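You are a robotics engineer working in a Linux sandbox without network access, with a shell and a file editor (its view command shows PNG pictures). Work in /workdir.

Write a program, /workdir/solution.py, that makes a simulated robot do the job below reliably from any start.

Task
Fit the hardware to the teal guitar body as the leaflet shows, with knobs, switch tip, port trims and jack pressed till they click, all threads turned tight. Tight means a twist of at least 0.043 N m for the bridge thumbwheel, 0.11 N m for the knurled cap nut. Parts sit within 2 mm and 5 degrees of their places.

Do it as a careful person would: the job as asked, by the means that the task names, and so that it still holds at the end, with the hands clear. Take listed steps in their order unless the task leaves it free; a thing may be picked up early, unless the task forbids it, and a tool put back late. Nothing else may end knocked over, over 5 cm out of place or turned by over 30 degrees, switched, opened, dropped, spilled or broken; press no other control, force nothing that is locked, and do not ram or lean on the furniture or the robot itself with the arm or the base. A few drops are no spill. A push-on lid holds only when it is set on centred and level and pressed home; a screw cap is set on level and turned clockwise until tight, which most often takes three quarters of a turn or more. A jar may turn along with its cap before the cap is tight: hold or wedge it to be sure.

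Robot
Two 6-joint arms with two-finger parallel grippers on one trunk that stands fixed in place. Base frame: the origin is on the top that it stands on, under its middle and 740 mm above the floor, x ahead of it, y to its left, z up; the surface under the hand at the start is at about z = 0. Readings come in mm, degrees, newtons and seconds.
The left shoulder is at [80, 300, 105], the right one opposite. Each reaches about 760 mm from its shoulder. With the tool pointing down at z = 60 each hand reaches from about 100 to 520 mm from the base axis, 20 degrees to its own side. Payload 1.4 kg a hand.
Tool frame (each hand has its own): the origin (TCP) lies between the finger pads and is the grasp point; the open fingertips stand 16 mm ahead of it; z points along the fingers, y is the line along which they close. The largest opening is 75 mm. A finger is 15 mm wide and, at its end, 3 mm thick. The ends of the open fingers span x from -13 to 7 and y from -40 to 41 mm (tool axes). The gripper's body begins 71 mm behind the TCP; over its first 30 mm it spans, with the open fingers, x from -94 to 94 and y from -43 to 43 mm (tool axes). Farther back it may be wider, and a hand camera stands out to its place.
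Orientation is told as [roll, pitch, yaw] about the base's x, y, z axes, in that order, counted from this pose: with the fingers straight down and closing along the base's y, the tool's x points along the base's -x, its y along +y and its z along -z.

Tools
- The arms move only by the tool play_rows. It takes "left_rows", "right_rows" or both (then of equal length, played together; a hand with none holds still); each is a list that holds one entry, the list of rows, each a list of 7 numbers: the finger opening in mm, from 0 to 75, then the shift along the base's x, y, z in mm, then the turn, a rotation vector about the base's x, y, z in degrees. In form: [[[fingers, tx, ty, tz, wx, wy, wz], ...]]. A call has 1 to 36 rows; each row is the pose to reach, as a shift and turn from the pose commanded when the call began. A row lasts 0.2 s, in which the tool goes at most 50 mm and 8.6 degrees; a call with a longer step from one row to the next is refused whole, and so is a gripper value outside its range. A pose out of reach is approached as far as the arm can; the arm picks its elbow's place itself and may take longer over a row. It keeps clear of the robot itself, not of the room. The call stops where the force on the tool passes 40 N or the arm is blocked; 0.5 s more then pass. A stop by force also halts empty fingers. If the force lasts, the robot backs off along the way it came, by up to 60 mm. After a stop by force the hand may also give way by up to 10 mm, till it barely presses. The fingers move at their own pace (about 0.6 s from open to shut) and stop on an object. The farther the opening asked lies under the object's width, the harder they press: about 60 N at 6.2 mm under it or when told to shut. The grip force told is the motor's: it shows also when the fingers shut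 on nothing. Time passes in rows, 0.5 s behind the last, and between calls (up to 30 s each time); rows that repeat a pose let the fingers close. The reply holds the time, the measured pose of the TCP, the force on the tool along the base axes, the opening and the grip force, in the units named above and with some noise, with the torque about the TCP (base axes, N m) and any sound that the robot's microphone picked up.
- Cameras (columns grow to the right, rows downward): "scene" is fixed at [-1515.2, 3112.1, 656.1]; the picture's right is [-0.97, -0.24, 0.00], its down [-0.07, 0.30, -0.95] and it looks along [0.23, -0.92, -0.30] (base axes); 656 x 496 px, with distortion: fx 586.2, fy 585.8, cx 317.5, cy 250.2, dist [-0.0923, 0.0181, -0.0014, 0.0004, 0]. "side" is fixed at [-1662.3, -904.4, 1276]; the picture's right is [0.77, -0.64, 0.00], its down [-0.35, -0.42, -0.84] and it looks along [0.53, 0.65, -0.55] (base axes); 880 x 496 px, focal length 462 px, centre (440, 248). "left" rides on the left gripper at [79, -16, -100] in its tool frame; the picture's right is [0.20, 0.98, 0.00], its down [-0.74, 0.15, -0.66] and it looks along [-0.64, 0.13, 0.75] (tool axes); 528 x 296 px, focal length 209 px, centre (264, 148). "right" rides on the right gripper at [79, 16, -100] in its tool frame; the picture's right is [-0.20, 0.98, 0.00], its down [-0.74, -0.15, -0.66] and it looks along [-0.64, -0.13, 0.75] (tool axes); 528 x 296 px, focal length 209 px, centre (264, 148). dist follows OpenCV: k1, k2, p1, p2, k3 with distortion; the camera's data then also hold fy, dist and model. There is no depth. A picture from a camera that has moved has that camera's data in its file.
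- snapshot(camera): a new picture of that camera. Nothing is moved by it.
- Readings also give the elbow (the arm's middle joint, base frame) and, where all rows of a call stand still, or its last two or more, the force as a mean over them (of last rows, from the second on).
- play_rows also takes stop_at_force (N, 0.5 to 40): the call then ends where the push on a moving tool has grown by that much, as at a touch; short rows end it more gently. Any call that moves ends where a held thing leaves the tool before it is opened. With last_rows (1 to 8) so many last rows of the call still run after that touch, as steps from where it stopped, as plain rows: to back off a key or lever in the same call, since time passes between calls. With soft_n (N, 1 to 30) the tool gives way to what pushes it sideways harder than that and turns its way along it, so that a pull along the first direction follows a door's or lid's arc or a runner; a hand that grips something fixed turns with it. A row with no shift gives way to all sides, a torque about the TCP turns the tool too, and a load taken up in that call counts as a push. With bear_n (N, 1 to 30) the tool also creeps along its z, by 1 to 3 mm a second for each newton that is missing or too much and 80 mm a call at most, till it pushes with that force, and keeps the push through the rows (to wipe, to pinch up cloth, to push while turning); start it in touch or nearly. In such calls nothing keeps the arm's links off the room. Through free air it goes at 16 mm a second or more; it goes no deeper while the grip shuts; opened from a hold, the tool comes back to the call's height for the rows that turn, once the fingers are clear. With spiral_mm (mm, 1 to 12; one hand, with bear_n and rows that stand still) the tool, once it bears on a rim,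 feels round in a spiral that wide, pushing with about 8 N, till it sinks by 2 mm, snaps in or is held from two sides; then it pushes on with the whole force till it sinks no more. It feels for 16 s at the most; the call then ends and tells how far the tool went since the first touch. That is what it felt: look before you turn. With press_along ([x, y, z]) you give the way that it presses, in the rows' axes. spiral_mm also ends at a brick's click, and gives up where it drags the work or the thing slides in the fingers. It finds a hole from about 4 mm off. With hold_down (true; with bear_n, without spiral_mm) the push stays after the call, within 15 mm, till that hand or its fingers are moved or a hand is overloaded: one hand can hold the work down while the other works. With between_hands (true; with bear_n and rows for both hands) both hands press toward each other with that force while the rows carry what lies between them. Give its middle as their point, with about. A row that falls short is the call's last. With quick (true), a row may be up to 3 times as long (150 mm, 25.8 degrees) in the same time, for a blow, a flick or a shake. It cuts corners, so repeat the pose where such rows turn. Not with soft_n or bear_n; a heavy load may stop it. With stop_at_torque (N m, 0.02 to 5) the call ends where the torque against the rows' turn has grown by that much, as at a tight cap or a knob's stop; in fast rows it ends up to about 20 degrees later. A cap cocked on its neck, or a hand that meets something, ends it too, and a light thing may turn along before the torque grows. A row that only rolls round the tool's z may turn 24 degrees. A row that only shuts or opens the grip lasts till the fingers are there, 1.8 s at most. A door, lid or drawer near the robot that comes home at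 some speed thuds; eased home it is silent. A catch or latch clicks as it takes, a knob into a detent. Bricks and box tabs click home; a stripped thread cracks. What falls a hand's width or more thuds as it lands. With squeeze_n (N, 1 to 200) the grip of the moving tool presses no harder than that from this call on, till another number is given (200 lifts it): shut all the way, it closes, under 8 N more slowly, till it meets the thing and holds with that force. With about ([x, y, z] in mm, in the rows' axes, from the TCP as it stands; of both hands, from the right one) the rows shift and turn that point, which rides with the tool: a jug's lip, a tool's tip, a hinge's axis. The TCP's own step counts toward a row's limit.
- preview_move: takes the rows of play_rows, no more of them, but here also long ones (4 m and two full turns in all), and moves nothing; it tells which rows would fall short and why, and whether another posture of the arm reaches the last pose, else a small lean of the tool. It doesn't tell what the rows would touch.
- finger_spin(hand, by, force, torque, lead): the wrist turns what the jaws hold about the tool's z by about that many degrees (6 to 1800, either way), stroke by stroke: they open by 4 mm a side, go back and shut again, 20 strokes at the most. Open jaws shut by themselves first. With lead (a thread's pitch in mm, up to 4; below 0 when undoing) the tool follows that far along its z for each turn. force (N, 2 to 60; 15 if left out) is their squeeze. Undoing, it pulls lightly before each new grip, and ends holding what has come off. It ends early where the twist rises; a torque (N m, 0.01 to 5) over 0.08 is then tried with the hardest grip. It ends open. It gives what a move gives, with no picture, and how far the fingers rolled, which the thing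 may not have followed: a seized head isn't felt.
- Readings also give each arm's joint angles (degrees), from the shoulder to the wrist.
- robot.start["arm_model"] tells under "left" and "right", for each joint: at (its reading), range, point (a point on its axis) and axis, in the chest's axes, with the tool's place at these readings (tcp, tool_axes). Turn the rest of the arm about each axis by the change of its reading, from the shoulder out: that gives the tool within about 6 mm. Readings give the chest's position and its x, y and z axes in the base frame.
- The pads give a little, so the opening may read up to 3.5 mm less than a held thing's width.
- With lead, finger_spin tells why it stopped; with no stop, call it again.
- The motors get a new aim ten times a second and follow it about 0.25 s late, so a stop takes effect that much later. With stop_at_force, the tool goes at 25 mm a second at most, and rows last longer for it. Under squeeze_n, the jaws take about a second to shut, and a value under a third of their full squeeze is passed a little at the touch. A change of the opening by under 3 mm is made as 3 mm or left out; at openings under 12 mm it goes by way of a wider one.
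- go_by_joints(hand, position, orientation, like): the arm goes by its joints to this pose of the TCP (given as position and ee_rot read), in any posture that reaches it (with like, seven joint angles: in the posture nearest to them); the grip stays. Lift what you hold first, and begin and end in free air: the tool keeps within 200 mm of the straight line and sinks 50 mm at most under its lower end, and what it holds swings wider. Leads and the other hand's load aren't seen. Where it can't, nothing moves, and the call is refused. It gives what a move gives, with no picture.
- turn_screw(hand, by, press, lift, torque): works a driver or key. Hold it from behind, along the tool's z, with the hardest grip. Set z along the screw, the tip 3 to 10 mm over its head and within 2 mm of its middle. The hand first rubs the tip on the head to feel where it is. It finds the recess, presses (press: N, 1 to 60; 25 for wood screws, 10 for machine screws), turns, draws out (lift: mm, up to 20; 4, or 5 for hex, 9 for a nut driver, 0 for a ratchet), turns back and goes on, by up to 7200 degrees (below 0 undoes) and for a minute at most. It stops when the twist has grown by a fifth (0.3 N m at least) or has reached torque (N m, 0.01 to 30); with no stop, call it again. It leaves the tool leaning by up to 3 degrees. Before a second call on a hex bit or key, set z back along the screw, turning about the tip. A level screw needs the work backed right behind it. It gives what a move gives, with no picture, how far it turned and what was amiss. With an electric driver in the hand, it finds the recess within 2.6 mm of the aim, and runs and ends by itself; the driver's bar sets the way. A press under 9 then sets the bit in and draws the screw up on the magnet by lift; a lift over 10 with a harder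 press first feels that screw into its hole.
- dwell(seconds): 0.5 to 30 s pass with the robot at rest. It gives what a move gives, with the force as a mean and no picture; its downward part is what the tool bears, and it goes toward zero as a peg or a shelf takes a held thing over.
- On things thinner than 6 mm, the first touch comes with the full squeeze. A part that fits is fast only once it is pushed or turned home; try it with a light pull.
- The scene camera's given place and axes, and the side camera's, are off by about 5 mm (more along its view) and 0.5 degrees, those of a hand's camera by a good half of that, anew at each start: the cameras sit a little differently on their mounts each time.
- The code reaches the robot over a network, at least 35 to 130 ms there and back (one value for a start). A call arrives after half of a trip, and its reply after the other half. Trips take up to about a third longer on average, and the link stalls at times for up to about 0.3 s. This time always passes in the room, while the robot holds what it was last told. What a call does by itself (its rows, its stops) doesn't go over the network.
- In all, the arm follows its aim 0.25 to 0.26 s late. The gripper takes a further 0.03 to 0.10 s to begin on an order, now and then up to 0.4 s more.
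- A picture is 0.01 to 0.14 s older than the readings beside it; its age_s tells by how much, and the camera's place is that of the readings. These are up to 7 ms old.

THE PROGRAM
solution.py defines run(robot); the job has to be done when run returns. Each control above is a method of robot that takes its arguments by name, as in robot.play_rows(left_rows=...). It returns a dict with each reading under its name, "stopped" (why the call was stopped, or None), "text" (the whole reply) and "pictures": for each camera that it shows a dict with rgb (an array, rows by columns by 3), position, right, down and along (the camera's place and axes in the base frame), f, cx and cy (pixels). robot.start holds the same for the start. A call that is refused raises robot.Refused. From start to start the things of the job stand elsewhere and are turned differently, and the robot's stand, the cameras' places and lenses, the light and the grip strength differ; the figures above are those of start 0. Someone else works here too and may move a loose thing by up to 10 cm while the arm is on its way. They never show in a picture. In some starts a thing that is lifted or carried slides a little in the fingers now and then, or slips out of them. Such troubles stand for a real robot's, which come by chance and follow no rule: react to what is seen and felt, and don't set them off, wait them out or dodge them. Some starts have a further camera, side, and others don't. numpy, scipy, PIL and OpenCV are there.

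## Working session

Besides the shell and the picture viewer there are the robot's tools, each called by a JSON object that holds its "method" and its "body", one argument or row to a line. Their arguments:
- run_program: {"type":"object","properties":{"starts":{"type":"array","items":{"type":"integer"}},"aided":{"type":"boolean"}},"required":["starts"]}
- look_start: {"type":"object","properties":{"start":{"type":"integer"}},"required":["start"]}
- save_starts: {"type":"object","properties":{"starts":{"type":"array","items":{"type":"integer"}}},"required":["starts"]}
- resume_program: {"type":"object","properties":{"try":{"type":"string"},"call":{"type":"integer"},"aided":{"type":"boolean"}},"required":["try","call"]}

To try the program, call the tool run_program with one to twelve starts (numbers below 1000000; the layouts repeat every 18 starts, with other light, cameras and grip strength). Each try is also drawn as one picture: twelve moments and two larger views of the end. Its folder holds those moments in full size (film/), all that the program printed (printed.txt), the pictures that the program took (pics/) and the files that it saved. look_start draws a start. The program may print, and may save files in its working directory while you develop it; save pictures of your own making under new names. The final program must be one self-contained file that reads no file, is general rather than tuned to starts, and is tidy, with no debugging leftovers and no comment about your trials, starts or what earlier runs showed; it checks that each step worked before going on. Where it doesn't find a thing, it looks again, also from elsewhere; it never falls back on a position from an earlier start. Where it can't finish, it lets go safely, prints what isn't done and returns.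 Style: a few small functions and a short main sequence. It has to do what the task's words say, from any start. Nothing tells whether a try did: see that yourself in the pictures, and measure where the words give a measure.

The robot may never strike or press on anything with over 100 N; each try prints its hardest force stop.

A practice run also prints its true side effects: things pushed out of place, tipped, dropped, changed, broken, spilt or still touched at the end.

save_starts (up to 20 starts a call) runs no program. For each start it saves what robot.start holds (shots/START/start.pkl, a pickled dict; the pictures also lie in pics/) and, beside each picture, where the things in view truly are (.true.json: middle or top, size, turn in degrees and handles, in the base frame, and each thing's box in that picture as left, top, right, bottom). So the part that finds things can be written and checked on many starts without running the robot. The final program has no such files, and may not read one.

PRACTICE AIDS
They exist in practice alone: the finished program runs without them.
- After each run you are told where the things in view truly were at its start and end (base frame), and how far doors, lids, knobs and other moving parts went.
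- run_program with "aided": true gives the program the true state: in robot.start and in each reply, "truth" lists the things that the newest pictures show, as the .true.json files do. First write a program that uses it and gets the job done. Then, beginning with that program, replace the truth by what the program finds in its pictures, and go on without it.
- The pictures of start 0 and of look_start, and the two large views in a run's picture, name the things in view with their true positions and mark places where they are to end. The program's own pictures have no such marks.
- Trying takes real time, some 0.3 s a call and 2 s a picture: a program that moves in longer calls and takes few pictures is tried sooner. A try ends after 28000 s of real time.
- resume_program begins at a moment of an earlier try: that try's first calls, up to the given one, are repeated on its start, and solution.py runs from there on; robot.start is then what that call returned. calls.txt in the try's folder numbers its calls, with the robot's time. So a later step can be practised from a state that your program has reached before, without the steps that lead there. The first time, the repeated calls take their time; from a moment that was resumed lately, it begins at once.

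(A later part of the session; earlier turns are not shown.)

```bash
cd /workdir && wc -l src/*.py && cat src/p1_geo.py src/p2_shapes.py
```

```text
   138 src/p1_geo.py
   189 src/p2_shapes.py
   249 src/p3_vision.py
   145 src/p4_gauge.py
   307 src/p5_scene.py
   285 src/p6_arm.py
   154 src/p7_cell.py
   189 src/p8a_plan.py
   474 src/p8b_skills.py
    37 src/p9_main.py
  2167 total
"""Fits the hardware to the teal guitar body, in the order of the leaflet.

Lengths are in mm, angles in degrees, poses are 4 x 4 matrices. The world frame is the base frame.
Only the hand cameras are used.
"""
import copy
from contextlib import suppress
from dataclasses import dataclass, field, replace
from functools import cache, cached_property

import cv2
import numpy as np
from numpy.linalg import inv
from scipy.linalg import block_diag
from scipy.spatial.transform import Rotation


class Trouble(Exception):
    """A step did not work."""


# ------------------------------------------------------------------------------------ poses

def pose(shift=(0, 0, 0), turn=(0, 0, 0)):
    """The pose of a shift and a rotation vector."""
    T = np.eye(4)
    T[:3, :3] = cv2.Rodrigues(np.radians(np.asarray(turn, float)))[0]
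    T[:3, 3] = shift
    return T


def flat(x=0, y=0, z=0, yaw=0):
    return pose((x, y, z), (0, 0, yaw))


def twist(T):
    """Shift and rotation vector of a pose."""
    return np.concatenate([T[..., :3, 3], Rotation.from_matrix(T[..., :3, :3]).as_rotvec(degrees=True)], -1)


def adjoint(T):
    """The matrix that takes small twists from a pose's own axes to those that it is given in."""
    A = np.zeros(T.shape[:-2] + (6, 6))
    A[..., :3, :3] = A[..., 3:, 3:] = T[..., :3, :3]
    A[..., :3, 3:] = np.radians(np.cross(T[..., :3, 3:], T[..., :3, :3], axis=-2))
    return A


def carry(T, points):
    """Points moved by a pose, or by each of a row of poses."""
    return np.asarray(points, float) @ T[..., :3, :3].swapaxes(-1, -2) + (T[:, None] if T.ndim > 2 else T)[..., :3, 3]


def step_to(A, B):
    """Shift and turn from pose A to pose B, in the axes that both are given in."""
    return np.r_[B[:3, 3] - A[:3, 3], twist(B @ inv(A))[3:]]


def stepped(T, step):
    out = pose(turn=step[3:]) @ T
    out[:3, 3] = T[:3, 3] + step[:3]
    return out


def yaw_of(T):
    return np.degrees(np.arctan2(T[1, 0], T[0, 0]))


def tilt_of(T):
    return np.degrees(np.arccos(np.clip(T[..., 2, 2], -1, 1)))


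def norm(v):
    return np.sqrt(np.einsum('...k,...k', v, v, dtype=float))


def ramp(value, zero, one):
    return np.clip((value - zero) / (one - zero), 0, 1)


def raised_to(points, z):
    return np.concatenate([points, np.full(points.shape[:-1] + (1,), z)], -1)


def grid(*axes):
    return np.stack(np.meshgrid(*axes, indexing='ij'), -1).reshape(-1, len(axes))


# ------------------------------------------------------------------------------------ kinematics

DOWN = pose(turn=(0, 180, 0))
SHOULDERS = {'left': flat(60, 300, 105), 'right': flat(60, -300, 105)}
LOWEST = np.array([-148, -88, -90, -88, -88, -118])
HIGHEST = np.array([148, 118, 175, 88, 88, 118])
LINKS = ((0, 0, 0), (20, 0, 0), (0, 0, 264), (245, 0, 60), (0, 0, -74), (0, 0, 0))
AXES = np.eye(3)[[2, 1, 1, 1, 0, 2]]
UPRIGHT = np.array([0, 0, 90, 90, 0, 0])
STRAIGHT = np.degrees(np.arctan2(60, 245))   # the elbow's angle in the stretched arm
WRIST_TO_TOOL = flat(-44, 0, -166.3) @ DOWN


def chain(joints):
    """Poses of the six links and of the tool, seen from the shoulder, for rows of joint angles."""
    angles = np.radians(np.atleast_2d(joints) - UPRIGHT)
    frames, T = [], np.eye(4)
    for link, axis, angle in zip(LINKS, AXES, angles.T[:, :, None, None]):
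        cross = np.cross(np.eye(3), axis)
        joint = np.tile(pose(link), (len(angle), 1, 1))
        joint[:, :3, :3] += np.sin(angle) * cross + (1 - np.cos(angle)) * cross @ cross
        T = T @ joint
        frames.append(T)
    return frames + [T @ WRIST_TO_TOOL]


def solve_joints(tools):
    """Joint angles for tool poses seen from the shoulder; where the arm is too short, it is stretched."""
    x, y, z, _ = np.moveaxis(tools @ inv(WRIST_TO_TOOL), (-2, -1), (0, 1))
    swing = np.arctan2(y[3], x[3])
    x, y = x * np.cos(swing) + y * np.sin(swing), y * np.cos(swing) - x * np.sin(swing)
    pitch = np.arctan2(x[2], z[2])
    out, up = x[3] + 74 * np.sin(pitch) - 20, z[3] + 74 * np.cos(pitch)
    upper, fore = 264, np.hypot(245, 60)
    bend = np.arccos(np.clip((out ** 2 + up ** 2 - upper ** 2 - fore ** 2) / (2 * upper * fore), -1, 1))
    shoulder = np.arctan2(out, up) - np.arctan2(fore * np.sin(bend), upper + fore * np.cos(bend))
    elbow = bend + np.radians(STRAIGHT)
    return np.degrees(np.stack([swing, shoulder, elbow, pitch + np.pi - shoulder - elbow,
                                -np.arcsin(np.clip(y[2], -1, 1)), np.arctan2(y[0], y[1])], -1))


def room_in(joints):
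    """How far the joints are from their nearest limit; each 2 mm that the arm can still stretch count as a degree."""
    spare = 516 * (1 - np.cos(np.radians(joints[..., 2] - STRAIGHT) / 2))
    return np.minimum(np.minimum(joints - LOWEST, HIGHEST - joints).min(-1), (spare - 1) / 2)


def aimed(place, heading, tilt, bank=0):
    """The tool at a place, leaning by tilt toward heading, where its camera then looks too."""
    return flat(*place, heading) @ pose(turn=(0, -tilt, 0)) @ pose(turn=(bank, 0, 0)) @ DOWN


# ------------------------------------------------------------------------------------ shapes

# An edge's tone: how its inside differs from its outside in log brightness, redness and blueness,
# on the bench and on the teal lacquer.
ANY, LIGHT, DARK, GOLD, WARM, COOL = range(6)
TONES = np.array([[(0, 0, 0), (1, -0.5, 0.5), (-1, -1, 1), (0, 0.3, -0.7), (0, 0.7, 0), (0.3, -1, 1)],
                  [(0, 0, 0), (0.6, 0.7, 0), (-0.6, 0.7, 0), (0, 0.5, -0.5), (0, 0.7, 0), (0.2, 0.8, 0)]])
GLARE = np.array([0.3, -0.6, 0])


@dataclass
class Piece:
    """A convex solid or a flat mark. Its outline in a picture is an edge, unless tone is None."""
    points: np.ndarray
    tone: int
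    solid: bool = True


def block(x, y, half_x, half_y, corner, profile, tone):
    """A box with round corners; profile lists heights, or (height, inset) pairs."""
    rings, arc = [], np.linspace(0, 90, 4 if corner < 4 else 8)
    angles = np.radians(np.concatenate([arc + 90 * k for k in range(4)]))
    signs = np.repeat([(1, 1), (-1, 1), (-1, -1), (1, -1)], len(arc), axis=0)
    for level in profile:
        z, inset = level if isinstance(level, tuple) else (level, 0)
        ring = ((x, y) + signs * (half_x - corner, half_y - corner)
                + (corner - inset) * np.c_[np.cos(angles), np.sin(angles)])
        rings.append(np.c_[ring, np.full(len(ring), z)])
    return Piece(np.vstack(rings), tone, len(profile) > 1)


def drum(x, y, radius, profile, tone):
    return block(x, y, radius, radius, radius, profile, tone)


def shiny(piece):
    """A solid whose sides look like what is around it, so that only its top face makes an edge."""
    return [Piece(piece.points[piece.points[:, 2] == piece.points[:, 2].max()], piece.tone, False), Piece(piece.points, None)]


def poles(z, tone):
    return [drum(x, y, 2.4, [z], tone) for x, y in grid([-9.5, 9.5], range(-25, 26, 10))]


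def trim(radius):
    return [drum(0, 0, radius, [(12, 1.2), 13.3, 13.9, (15, 1)], GOLD), drum(0, 0, radius - 3.2, [(0, 1), 1.5, 12], GOLD),
            drum(0, 0, radius - 5.8, [15], DARK)]


def sunk(shape, level):
    """What shows of a shape that is sunk into a surface at this height."""
    return [Piece(np.maximum(piece.points, (-999, -999, level)), piece.tone, piece.solid)
            for piece in shape if piece.points[:, 2].max() > level]


@dataclass
class Grip:
    """Where the fingertips go on a part at rest, and how wide it is there; heading 0 closes along y."""
    point: tuple
    heading: float
    width: float
    cost: float = 0


@dataclass(eq=False)
class Kind:
    """A sort of thing. It looks the same in so many turns about its z axis."""
    name: str
    shape: list
    turns: int
    grips: list = field(default_factory=list)

    def __post_init__(self):
        self.points = np.vstack([piece.points for piece in self.shape])
        self.height, self.radius = self.points[:, 2].max(), norm(self.points[:, :2]).max()


def end_grips(y, z, width):
    return [Grip((0, end, z), 90, width, OFF_CENTRE) for end in (y, -y)]


ROUND = 24
OFF_CENTRE = 120   # the cost of a grip that only serves to bring a part nearer
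BODY_TOP = 38
CAVITIES = [(0, 0), (0, -84)]
SLOT, JACK_HOLE = (-95.1, 48), (-137.1, 63)
LARGE_PORT, SMALL_PORTS = (108.1, 26), [(116.1, 65.1), (93.1, -18)]
POSTS, STUDS = [(37, 45), (-37, 45)], [(42, 100), (-42, 100)]
SHAFTS, LEVER = [(0, y) for y in (63.4, 32.4, 1.4, -29.6)], (0, -63.5)
OUTLINE = np.array([(129, -182), (110, -195), (-31, -183), (-98, -137), (-151, 6), (-160, 47), (-160, 74),
                    (-153, 103), (-138, 130), (-116, 151), (-92, 163), (-56, 171), (38, 172), (114, 154),
                    (140, 138), (157, 119), (172, 85), (173, 45), (135, -167)])

BODY = Kind('guitar body', [
    *[block(*at, 35.7, 20, 3, [0], WARM) for at in CAVITIES], block(*SLOT, 12.8, 75.6, 5, [0], WARM),
    *[drum(*at, 12.3, [0], WARM) for at in SMALL_PORTS], drum(*LARGE_PORT, 16.3, [0], WARM),
    drum(*JACK_HOLE, 7.6, [0], ANY),
    *[drum(*at, 6.1, [0, 2.2], WARM) for at in POSTS], *[drum(*at, 2.1, [2.2, 20], None) for at in POSTS],
    *[drum(*at, 7.1, [0, 3.3], WARM) for at in STUDS], *[drum(*at, 3, [3.3, 20], None) for at in STUDS],
    Piece(np.array([(*at, z) for at in OUTLINE for z in (-BODY_TOP, -0.1)]), None)], 1)
BOARD = Kind('peg board', [*shiny(block(0, 0, 20, 125, 1, [0, 14], GOLD)), drum(0, 100, 7.5, [14], DARK),
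                           *[drum(0, y, 3, [14, 25], None) for y in range(-100, 100, 40)]], 1)
PICKUP_GRIPS = [Grip((0, 0, 14), 90, 38), Grip((0, 0, 14), 0, 70, 60), *end_grips(14, 14, 38)]
BLACK = Kind('black pickup', [block(0, 0, 19, 34.8, 6, [2, 22.8], DARK), block(0, 0, 19, 35, 1, [0, 2], None),
                              *poles(23.1, LIGHT)], 2, PICKUP_GRIPS)
SILVER = Kind('silver pickup', [*shiny(block(0, 0, 19.1, 35, 4.3, [0, 21.8], LIGHT)), *poles(22, DARK)], 2, PICKUP_GRIPS)
RING = Kind('pickup ring', [block(0, 0, 23, 45.5, 3.3, [7.8], LIGHT), block(0, 0, 19.55, 35.35, 2, [7.8], DARK),
                            *[block(x, 0, 1.7, 43, 1, [0, 7.8], None) for x in (21.3, -21.3)],
                            *[block(0, y, 22, 5.1, 1, [0, 7.8], None) for y in (40.4, -40.4)]], 2,
            [Grip((0, 0, 2), 90, 46), *end_grips(34, 2, 46),
             *[Grip((x, 40.4, 3), heading, 10, OFF_CENTRE) for x, heading in ((0, 0), (0, 180), (11, 0), (-11, 180))]])
TAILPIECE = Kind('tailpiece', [*shiny(block(0, 0, 9, 51, 9, [0, 8], COOL)), block(0, 0, 7.5, 30.5, 1.5, [8, 10.5, (12, 1.4)], None),
                               *[drum(0, y, 3.3, [8], DARK) for y in (42, -42)]], 2,
                 [Grip((0, 0, 2), 90, 18), *end_grips(22, 2, 18)])
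BRIDGE = Kind('bridge', [*[block(0, 0, 6.5, 43.5, 6.5, levels, GOLD) for levels in ([8], [0, 8])],
                         block(0, 0, 3, 29, 1, [8, 12], None), *[drum(0, y, 2.2, [8], DARK) for y in (37, -37)]], 2,
              [Grip((0, 0, 2), 90, 13), *end_grips(24, 2, 13)])
PANEL = Kind('control panel', [
    *shiny(block(0, 0, 17.5, 88, 17.5, [18, 20], COOL)), block(0, 0, 11.8, 74.6, 5, [0, 18], None),
    *[drum(*at, 2.9, [22.5, 33.5, (34.7, 1.2)], GOLD) for at in SHAFTS], *[drum(*at, 5.7, [20, 22.5], DARK) for at in SHAFTS],
    drum(*LEVER, 7.8, [20, 23], DARK), drum(*LEVER, 4.5, [23, 26], ANY), drum(*LEVER, 1.7, [26, 37], None)], 1,
    [Grip((*at, 24), heading, 6, OFF_CENTRE * (at != SHAFTS[2])) for at in SHAFTS[1:] for heading in range(0, 360, 30)])
KNOB = Kind('knob', [drum(0, 0, 9.45, [0, 14.4, (17, 1.2), (17.8, 2.4)], DARK)], ROUND, [Grip((0, 0, 6), 0, 19)])
NUT = Kind('cap nut', [drum(0, 0, 8, [0, 11.7, (13.8, 1)], ANY), drum(0, 0, 7, [13.8], ANY)], ROUND, [Grip((0, 0, 6), 0, 16)])
WHEEL = Kind('thumbwheel', [drum(0, 0, 8.8, [0, 5.5], GOLD), drum(0, 0, 2.7, [5.5], DARK), drum(0, 0, 8.8, [5.5], GOLD)], ROUND,
             [Grip((0, 0, 1), 0, 18)])
TIP = Kind('switch tip', [drum(0, 0, 4.9, [(0, 0.7), 9.6, 13.4, (16.3, 1.2), (17.1, 2.4)], GOLD)], ROUND,
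           [Grip((0, 0, 4), 0, 10)])
JACK = Kind('jack', [drum(0, 0, 7.3, [(0, 0.8), 1.5, 21], ANY), drum(0, 0, 11, [21, 23.5], ANY),
                     drum(0, 0, 7.5, [23.5, 29.5], ANY), drum(0, 0, 2.9, [29.5], DARK)], ROUND, [Grip((0, 0, 18), 0, 22)])
LARGE_TRIM = Kind('large port trim', trim(19.5), ROUND, [Grip((0, 0, 9), 0, 39)])
SMALL_TRIM = Kind('small port trim', trim(15.5), ROUND, [Grip((0, 0, 9), 0, 31)])
PEGS = [(kind, flat(0, y, 20)) for kind, y in zip((WHEEL, WHEEL, NUT, NUT, TIP), range(-100, 100, 40))]
COLOURS = {BOARD: (0.45, 0.24, -0.38), BLACK: (-0.42, 0.04, -0.04), SILVER: (0.35, 0.06, -0.07), RING: (0.2, 0.15, -0.2),
           TAILPIECE: (0.33, 0.05, -0.08), BRIDGE: (0.34, 0.17, -0.5), PANEL: (0.33, 0.04, -0.07), KNOB: (-0.6, 0.11, -0.08),
           NUT: (0.15, 0.1, -0.1), WHEEL: (0.4, 0.2, -0.5), TIP: (0.2, 0.43, -0.75), JACK: (0.1, 0.09, -0.09),
           LARGE_TRIM: (0, 0.15, -0.38), SMALL_TRIM: (0, 0.15, -0.38)}
STOCK = {BOARD: 1, BLACK: 1, SILVER: 1, RING: 2, TAILPIECE: 1, BRIDGE: 1, PANEL: 1, KNOB: 4, JACK: 1,
         LARGE_TRIM: 1, SMALL_TRIM: 2}


@dataclass(eq=False)
class Rest:
    """A way in which a kind of thing lies on the bench, with the grips that it then offers."""
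    kind: Kind
    pose: np.ndarray
    turns: int
    grips: list


UPRIGHTS = {kind: Rest(kind, np.eye(4), kind.turns, kind.grips) for kind in (*STOCK, NUT, WHEEL, TIP)}
LYING_JACK = Rest(JACK, flat(z=9.7) @ pose(turn=(0, 80.5, 0)) @ flat(z=-15), 1,
                  [*[Grip((7.2, 0, 5.5), heading, 22) for heading in (0, 180)],
                   *[Grip((0, 0, 3), heading, 31, OFF_CENTRE) for heading in (90, 270)]])
RESTS = [*UPRIGHTS.values(), LYING_JACK]

# A finger in sections across z; each has its corners on the camera's side and on the far side.
FINGER = np.array([[(5.9, 0, 14.3), (5.9, 3, 14.3), (-6.3, 0, 14.3), (-6.3, 3, 14.3)],
                   [(5.8, 0, -11.2), (5.8, 7.3, -11.2), (-27.4, 0.6, -11.2), (-27.4, 7.3, -11.2)],
                   [(5.8, 3.1, -55), (5.8, 25.5, -55), (-69.6, 3.9, -55), (-69.6, 15, -55)]])
FINGERTIP = 16


def hand_shape(gap):
    """The fingers and the palm, as the hand's camera sees them."""
    finger, root = FINGER + (0, gap / 2, 0), grid([-70, 8], gap / 2 + np.array([3, 29]), [-53, -75])
    return [*[Piece(np.vstack(finger[k:k + 2]) * (1, side, 1), DARK) for side in (1, -1) for k in (0, 1)],
            *[Piece(root * (1, side, 1), None) for side in (1, -1)], Piece(grid([-94, -3], [-62, 62], [-85, -61]), None)]


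@cache
def finger_points(*gaps):
    """Points all over the fingers, at each of these openings."""
    points = []
    for z in (FINGERTIP, 12, 8, 4, 0, -5, -10, -15, -21, -27, -34, -41, -48, -55):
        near, far = np.transpose([np.interp(-z, -FINGER[:, 0, 2], c) for c in FINGER.reshape(3, 12).T]).reshape(2, 2, 3)
        points.append(np.linspace(near, far, 5).reshape(-1, 3) * (1, 1, 0) + (0, 0, z))
    return np.vstack([(np.vstack(points) + (0, gap / 2, 0)) * (1, side, 1) for gap in gaps for side in (1, -1)])


@cache
def palm_points(side):
    """Points all over the gripper's body and its camera, which sits to one side."""
    across = side + np.linspace(-22, 22, 4)
    return np.vstack([grid(np.linspace(-94, 10, 7), np.linspace(-45, 45, 7), [-65, -100]),
                      grid([30, 55], across, [-100]), grid([80, 98], across, [-86]), grid([113], across, [-103, -125]),
                      grid([-80, -44, -8], [-35, 0, 35], [-130, -165, -200])])
```

```bash
cd /workdir && cat src/p3_vision.py src/p4_gauge.py
```

```text
# ------------------------------------------------------------------------------------ pictures

BENCH_HUE, TEAL_HUE = np.array([0.22, -0.19]), np.array([-0.48, -0.04])


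def log_colour(rgb):
    """Log brightness, redness and blueness."""
    red, green, blue = np.moveaxis(np.log(np.maximum(rgb, 0) + 6), -1, 0)
    return np.stack([(red + green) / 2, red - green, blue - green], -1)


def sample(image, pixels):
    pixels = (pixels - 0.5).astype(np.float32)
    return cv2.remap(image, pixels[..., 0], pixels[..., 1], cv2.INTER_LINEAR, borderMode=cv2.BORDER_REPLICATE)


def hull_of(pixels):
    return cv2.convexHull(pixels.astype(np.float32))[:, 0]


def within(polygon, pixels, margin):
    """Which pixels lie within margin of a convex polygon."""
    sides = np.roll(polygon, -1, 0) - polygon
    out = np.c_[sides[:, 1], -sides[:, 0]] / np.maximum(norm(sides), 1e-9)[:, None]
    return (pixels @ out.T - (polygon * out).sum(1) < margin).all(1)


def paint(image, pixels, value, margin=0):
    """Fills the convex hull of pixels, and a margin around it."""
    hull = ((hull_of(pixels.clip(-9000, 9000)) - 0.5) * 8).astype(np.int32)
    cv2.fillConvexPoly(image, hull, value, shift=3)
    if margin:
        cv2.polylines(image, [hull], True, value, 2 * margin - 1, shift=3)


def clearness(inside, outside, tones):
    """From 0 to 1: how well a step in log colour passes for an edge of a tone."""
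    contrast = inside - outside
    signed = (contrast * TONES[(outside[..., 1] < -0.2).astype(int), tones]).sum(-1)
    signed = np.where(tones == ANY, 0.7 * norm(contrast * (1, 1.5, 1.2)), signed)
    signed = np.where(tones == GOLD, np.maximum(signed, contrast @ GLARE), signed)
    return np.tanh(np.maximum(signed - 0.02, 0) / 0.14)


def solids_of(model):
    return [carry(T, piece.points) for shape, T in model for piece in shape if piece.solid]


class View:
    """A picture with its camera's pose in the world; hidden marks the pixels to leave out.

    Its methods take models: lists of (shape, pose) pairs, the upper ones first.
    """

    def __init__(self, picture, camera):
        self.camera = camera
        self.f, self.centre = picture['f'], np.array([picture['cx'], picture['cy']])
        rgb = picture['rgb']
        if picture.get('dist') is not None:
            lens, even = (np.array([[self.f, 0, picture['cx']], [0, fy, picture['cy']], [0, 0, 1]])
                          for fy in (picture.get('fy', self.f), self.f))
            rgb = cv2.undistort(rgb, lens, np.array(picture['dist'], float), None, even)
        self.rgb = cv2.GaussianBlur(rgb.astype(np.float32), (0, 0), 0.5)
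        self.size = np.array(rgb.shape[1::-1])
        self.hidden = np.zeros(rgb.shape[:2], np.uint8)
        self.colour, self.cast = log_colour(self.rgb), np.zeros(3)

    def balance(self, cast):
        """Takes out exposure and colour cast, by the bench top and the guitar's lacquer; gives the cast."""
        pixels = grid(np.arange(4, self.size[0], 6), np.arange(4, self.size[1], 6))
        ground = self.on_level(pixels, 20)[:, :2]
        near = (norm(ground - self.camera[:2, 3]) < 400) & (ground[:, 0] > 0) & (ground[:, 0] < 580)
        colours = self.at(self.colour, pixels[near & self.shows(pixels)])
        off = np.vstack([colours - (0, *BENCH_HUE), colours - (0, *TEAL_HUE)])
        for width in (0.2, 0.14, 0.1, 0.07):
            alike = off[norm(off[:, 1:] - cast[1:]) < width]
            if len(alike) > 60:
                cast = np.median(alike, 0)
        self.colour, self.cast = self.colour - np.float32(cast), cast
        return cast

    def project(self, points):
        local = carry(inv(self.camera), points)
        return self.centre + self.f * local[..., :2] / np.maximum(local[..., 2:], 5)

    def depth(self, points):
        return carry(inv(self.camera), points)[..., 2]

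    def on_level(self, pixels, z):
        """The points at height z that pixels show."""
        rays = raised_to((pixels - self.centre) / self.f, 1) @ self.camera[:3, :3].T
        return self.camera[:3, 3] + rays * (z - self.camera[2, 3]) / np.minimum(rays[..., 2:], -1e-3)

    def at(self, image, pixels):
        column, row = np.moveaxis(np.clip(pixels, 0, self.size - 1).astype(int), -1, 0)
        return image[row, column]

    def shows(self, pixels, border=3):
        return ((pixels > border) & (pixels < self.size - border)).all(-1) & (self.at(self.hidden, pixels) == 0)

    def shadow(self, model, margin):
        """The pixels that the solids of a model cover."""
        mask = np.zeros_like(self.hidden)
        for points in solids_of(model):
            if self.depth(points).max() > 5:
                paint(mask, self.project(points), 1, margin)
        return mask

    def behind(self, model, margin=2):
        """A copy of this view that leaves out what a model covers."""
        other = copy.copy(self)
        other.hidden = self.hidden | self.shadow(model, margin)
        return other

    @cached_property
    def bare(self):
        """The pixels that show the bench top: those that look like the bench around them."""
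        colour = cv2.GaussianBlur(self.colour, (0, 0), 0.6)
        off = colour - np.float32((0, *BENCH_HUE))
        bare = (norm(off[..., 1:]) < 0.09) & (off[..., 0] < 0.3) & (off[..., 0] > -1) & (self.hidden == 0)
        for width in (61, 41, 25):
            weight = cv2.erode(bare.astype(np.float32), None)[..., None] + 1e-4
            around = cv2.blur(off * weight, (width, width)) / cv2.blur(weight, (width, width))[..., None]
            around *= cv2.blur(weight, (width, width))[..., None] > 0.02
            odd = off - around
            bare = ((norm(odd[..., 1:] * (1, 0.8)) < 0.075) & (odd[..., 0] < 0.2) & (odd[..., 0] > -0.4)
                    & (norm(off[..., 1:]) < 0.16) & (self.hidden == 0))
        return bare

    def stands_out(self, model):
        """How much less of the bare bench shows in a model's place than in a band around it."""
        inside, hidden = self.shadow(model, 0) > 0, self.hidden > 0
        band = self.shadow(model, 5) > self.shadow(model, 2)
        return self.bare[band & ~hidden].sum() / max((band & ~hidden).sum(), 1) - self.bare[inside].sum() / max(inside.sum(), 1)

    def teal(self):
        return norm(self.colour[..., 1:] - TEAL_HUE) < 0.25

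    def edges(self, model, spacing=1.6):
        """Points along the visible edges of a model: places, pixels, outward normals and tones."""
        found, nearer = [np.zeros((0, 8))], []
        for shape, T in model:
            eye = carry(inv(T), self.camera[:3, 3])
            for piece in sorted(shape, key=lambda p: (abs(eye[2] - p.points[:, 2].mean()), p.solid)):
                points = carry(T, piece.points)
                if not (piece.solid or eye[2] > piece.points[0, 2]) or self.depth(points).min() < 10:
                    continue
                pixels = self.project(points)
                order = cv2.convexHull(pixels.astype(np.float32), returnPoints=False).ravel()
                box = pixels.min(0), pixels.max(0)
                if len(order) < 3 or (box[0] > self.size).any() or (box[1] < 0).any():
                    continue
                if piece.tone is not None:
                    rows = self.along(points[order], pixels[order], spacing, piece.tone)
                    for hull, least, most in nearer:
                        if (least < box[1]).all() and (most > box[0]).all():
                            rows = rows[~within(hull, rows[:, 3:5], 1.0)]
                    found.append(rows)
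                if piece.solid:
                    nearer.append((pixels[order], *box))
        rows = np.vstack(found)
        rows = rows[self.shows(rows[:, 3:5])]
        return rows[:, :3], rows[:, 3:5], rows[:, 5:7], rows[:, 7].astype(int)

    def along(self, points, pixels, spacing, tone):
        sides = np.roll(pixels, -1, 0) - pixels
        ends = np.r_[0, np.cumsum(norm(sides))]
        at = np.linspace(0, ends[-1], int(np.clip(ends[-1] / spacing, 4, 300)), endpoint=False)
        side = np.searchsorted(ends, at, 'right').clip(1, len(sides)) - 1
        length = np.maximum(norm(sides)[side], 1e-9)[:, None]
        places = points[side] + (np.roll(points, -1, 0) - points)[side] * (at - ends[side])[:, None] / length
        return np.c_[places, self.project(places), sides[side, ::-1] * (1, -1) / length, np.full(len(at), tone)]

    def nearest_edges(self, pixels, normals, tones, reach):
        """For each edge point, how far along its normal the picture's edge lies, and how clear it is."""
        steps = np.arange(-reach - 2, reach + 2.1, 0.5)
        line = pixels[:, None] + steps[:, None] * normals[:, None]
        aside = 0.6 * normals[:, None, ::-1] * (1, -1)
        profile = (sample(self.rgb, line + aside) + sample(self.rgb, line - aside)) / 2
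        slope = norm(profile[:, 5:-3] - profile[:, 3:-5])
        colour = log_colour(profile) - self.cast
        clear = clearness(colour[:, 2:-6], colour[:, 6:-2], tones[:, None])[:, 1:-1]
        before, peak, after = slope[:, :-2], slope[:, 1:-1], slope[:, 2:]
        score = clear * (peak >= np.maximum(before, after)) * np.exp(-0.5 * (steps[5:-5] / reach) ** 2)
        best = np.arange(len(pixels)), score.argmax(1)
        between = 0.25 * (before - after)[best] / np.minimum((before - 2 * peak + after)[best], -1e-6)
        return steps[5:-5][best[1]] + between.clip(-0.3, 0.3), clear[best] * (score[best] > 0)


def moved(move, model):
    return [(shape, move @ T) for shape, T in model]


@dataclass
class Match:
    """move brings a model to where a picture shows it; support is the share of its edges found.

    certainty is the inverse covariance of the camera's pose against the model, in the camera's axes.
    """
    move: np.ndarray
    support: float = 0.0
    count: int = 0
    certainty: np.ndarray = None


def fit(view, model, frame, spread, reaches=(4, 2.5, 1.5, 1.5), start=np.eye(4)):
    """Fits a model to a picture by its edges, beginning with the move start.

    spread tells how far it may lie off, as shifts along and turns about the axes of frame.
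    """
    state, prior = np.r_[twist(inv(frame) @ start @ frame), 0], np.diag(1 / np.r_[spread, 0.15] ** 2)
    for reach in reaches:
        now = frame @ pose(state[:3], state[3:6])
        places, pixels, normals, tones = view.edges(moved(now @ inv(frame), model))
        if len(places) < 5:
            return Match(np.eye(4))
        offsets, clear = view.nearest_edges(pixels, normals, tones, reach)
        local = carry(inv(view.camera), places)
        pull = np.c_[normals, -(normals * local[:, :2]).sum(1) / local[:, 2]] * view.f / local[:, 2:]
        pull = pull @ view.camera[:3, :3].T
        slopes = np.c_[pull @ frame[:3, :3], np.radians(np.cross(places - now[:3, 3], pull) @ frame[:3, :3]),
                       np.ones(len(pull))]
        change = np.zeros(7)
        for width in (reach / 2, reach / 3, reach / 4, reach / 4):
            misses = offsets - state[6] - slopes @ change
            weights = 3 * clear / (1 + (misses / width) ** 2) ** 2
            hold = slopes.T @ (slopes * weights[:, None])
            change += np.linalg.solve(hold + prior, slopes.T @ (weights * misses) - prior @ (state + change))
        state += change
    certainty = hold[:6, :6] - np.outer(hold[6, :6], hold[6, :6]) / (hold[6, 6] + prior[6, 6])
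    lever = adjoint(inv(pose(now[:3, 3] - frame[:3, 3]) @ frame) @ view.camera)
    return Match(frame @ pose(state[:3], state[3:6]) @ inv(frame), np.mean(clear * (abs(misses) < 0.8)), len(places),
                 lever.T @ certainty @ lever)


def slide(view, model, pivot, reach):
    """Slides a model over the picture by up to reach pixels; gives the level move that fits best."""
    _, pixels, normals, tones = view.edges(model, spacing=2.5)
    if len(pixels) < 8:
        return np.eye(4)
    pick = slice(None, None, len(pixels) // 120 + 1)
    shifts = grid(*[np.linspace(-reach, reach, min(2 * reach + 1, 31))] * 2)
    at, out = pixels[pick] + shifts[:, None], 1.1 * normals[pick]
    clear = clearness(sample(view.colour, at - out), sample(view.colour, at + out), tones[pick])
    scores = (clear * view.shows(at)).mean(1) * (1 - 0.1 * (norm(shifts) / reach) ** 2)
    pixel = np.median(pixels, 0)
    return pose(view.on_level(pixel + shifts[scores.argmax()], pivot[2]) - view.on_level(pixel, pivot[2]))


# ------------------------------------------------------------------------------------ calibration

def gravity_torques(joints):
    """Roughly what the arm's own weight puts on each joint, in N m."""
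    frames = chain(joints)
    torques = np.zeros((len(frames[0]), 6))
    for link, mass, centre in ((2, 1.5, (140, 0, 50)), (3, 0.9, (0, 0, -50)), (5, 0.7, (-10, 0, -85))):
        place = frames[link][:, :3] @ np.r_[centre, 1]
        for joint in range(link + 1):
            moment = np.cross(place - frames[joint][:, :3, 3], (0, 0, -0.00981 * mass))
            torques[:, joint] += (moment * (frames[joint][:, :3, :3] @ AXES[joint])).sum(1)
    return torques


def bend_causes(joints, ways):
    """What a joint's error goes with: nothing, its load, the load's sign, its last way and its angle."""
    load, angle = gravity_torques(joints), np.radians(joints - (0, 20, 90, 50, 0, 0))
    return np.stack(np.broadcast_arrays(1, load, np.tanh(load / 0.2), ways, np.sin(angle), np.cos(angle) - 1), 1)


class Gauge:
    """Tells where an arm's tool and camera truly are at given joint readings.

    Six rows of its state weigh the causes of the joints' errors; the last two hold the errors of
    the shoulder's and of the camera's pose.
    """
    USUAL = np.array([[0] * 6, [0, 0.03, 0.07, 0.05, 0, 0], [0, 0.1, 0, 0.1, 0.15, 0],
                      [-0.07, -0.02, 0, 0, -0.04, -0.04], [0] * 6, [0] * 6, [0, 0, 0, 0, -0.4, 0], [0] * 6])
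    SPREAD = np.array([[1, 1.5, 2, 3, 2.5, 3.5], [0.01, 0.04, 0.07, 0.1, 0.4, 0.4], [0.01, 0.1, 0.05, 0.12, 0.15, 0.3],
                       [0.04, 0.03, 0.02, 0.02, 0.05, 0.04], [0.3] * 6, [0.3] * 6,
                       [12, 12, 8, 0.3, 0.4, 0.3], [2, 2, 5, 0.3, 0.3, 0.3]])
    NOISE = np.diag(np.repeat([0.3, 0.08], 3) ** 2)

    def __init__(self, shoulder, mount):
        self.shoulder, self.given_mount = shoulder, mount
        self.state, self.doubt = self.USUAL.copy(), np.diag(self.SPREAD.ravel() ** 2)
        self.sightings, self.finger_sightings = [], []

    @property
    def base(self):
        return self.shoulder @ pose(*self.state[6].reshape(2, 3))

    @property
    def mount(self):
        return self.given_mount @ pose(*self.state[7].reshape(2, 3))

    def bends(self, joints, ways):
        return (bend_causes(joints, ways) * self.state[:6]).sum(1)

    def frames(self, joints, ways=0):
        return self.base @ np.array(chain(joints + self.bends(joints, ways)))

    def joints_for(self, tools, ways=0):
        """The readings at which the tool truly has these poses."""
        true = np.atleast_2d(solve_joints(inv(self.base) @ tools))
        return true - self.bends(true - self.bends(true - self.state[0], ways), ways)

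    def room(self, joints):
        """The limits hold both for the readings and for the true angles."""
        return np.minimum(room_in(joints), room_in(joints + self.state[0]))

    def cameras(self, joints, ways):
        """The camera's poses at rows of readings, and how they move with the state."""
        frames = self.frames(joints, ways)
        cameras = frames[-1] @ self.mount
        swings = np.einsum('jnab,jb->naj', adjoint(inv(cameras) @ frames[:6])[..., 3:], AXES)
        bends = swings[:, :, None] * bend_causes(joints, ways)[:, None]
        return cameras, np.concatenate([bends.reshape(-1, 6, 36), adjoint(inv(cameras) @ self.base),
                                        np.tile(np.eye(6), (len(cameras), 1, 1))], 2)

    def camera_doubt(self, joints):
        """How far the camera may be from where it is reckoned, as a distance and an angle."""
        slopes = self.cameras(joints, 0)[1]
        squares = ((slopes @ self.doubt) * slopes).sum(-1) + np.diag(self.NOISE)
        return np.sqrt(squares.reshape(-1, 2, 3).max(-1)).T.squeeze()

    def weight(self, match):
        """The square root of a match's certainty, less what the arm cannot repeat."""
        weight = match.certainty @ inv(np.eye(6) + self.NOISE @ match.certainty)
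        values, vectors = np.linalg.eigh((weight + weight.T) / 2)
        return (vectors * np.sqrt(values.clip(0))).T

    def equations(self, sightings):
        """For each sighting: its place, its misses, and their slopes by the gauge and the place."""
        if not sightings:
            return []
        places, *rest = zip(*sightings)
        joints, ways, seen, weights = map(np.array, rest)
        cameras, slopes = self.cameras(joints, ways)
        poses = np.array([place.pose for place in places])
        slopes = np.concatenate([slopes, -adjoint(inv(cameras) @ poses)[..., [0, 1, 2, 5]]], 2)
        return list(zip(places, np.einsum('nab,nb->na', weights, twist(inv(poses @ seen) @ cameras)), weights @ slopes))

    def surprise(self, sighting):
        """How far a sighting is from what was expected, in standard deviations."""
        place, misses, slopes = self.equations([sighting])[0]
        spread = slopes @ block_diag(self.doubt, place.doubt) @ slopes.T + np.eye(6)
        return np.sqrt(misses @ np.linalg.solve(spread, misses))


class Place:
    """The level pose of something that lies still; pictures refine its position and yaw.

    merit tells how sure it is what lies there.
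    """
    SPREAD = np.array([40, 40, 0.15, 20])

    def __init__(self, level):
        self.first, self.state, self.doubt = level, np.zeros(4), np.diag(self.SPREAD ** 2)
        self.merit = 0.5

    @property
    def pose(self):
        return self.first @ flat(*self.state)


def adjust(gauges, rounds=2):
    """Fits the gauges and the places to all sightings. Their doubts are reckoned from the first place."""
    places = list(dict.fromkeys(sighting[0] for gauge in gauges for sighting in gauge.sightings))
    parts = [*gauges, *places]
    columns = dict(zip(parts, np.split(np.arange(48 * len(gauges) + 4 * len(places)),
                                       np.cumsum([part.state.size for part in parts]))))
    prior = np.concatenate([part.SPREAD.ravel() for part in parts]) ** -2
    for _ in range(rounds):
        state = np.concatenate([(gauge.state - gauge.USUAL).ravel() for gauge in gauges] + [p.state for p in places])
        hold, pull = np.diag(prior), prior * state
        for gauge in gauges:
            equations = [(columns[gauge][42:], weight @ twist(inv(mount) @ gauge.mount), weight)
                         for mount, weight in gauge.finger_sightings]
            equations += [(np.r_[columns[gauge], columns[place]], misses, slopes)
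                          for place, misses, slopes in gauge.equations(gauge.sightings)]
            for own, misses, slopes in equations:
                trust = 1 / (1 + misses @ misses / 12)
                hold[np.ix_(own, own)] += trust * slopes.T @ slopes
                pull[own] += trust * slopes.T @ misses
        change = np.linalg.solve(hold, pull)
        for part, own in columns.items():
            part.state = part.state - change[own].reshape(part.state.shape)
    for place in places[:1]:
        hold[columns[place], columns[place]] += 100
    doubt = inv(hold)
    for part, own in columns.items():
        part.doubt = doubt[np.ix_(own, own)]
```

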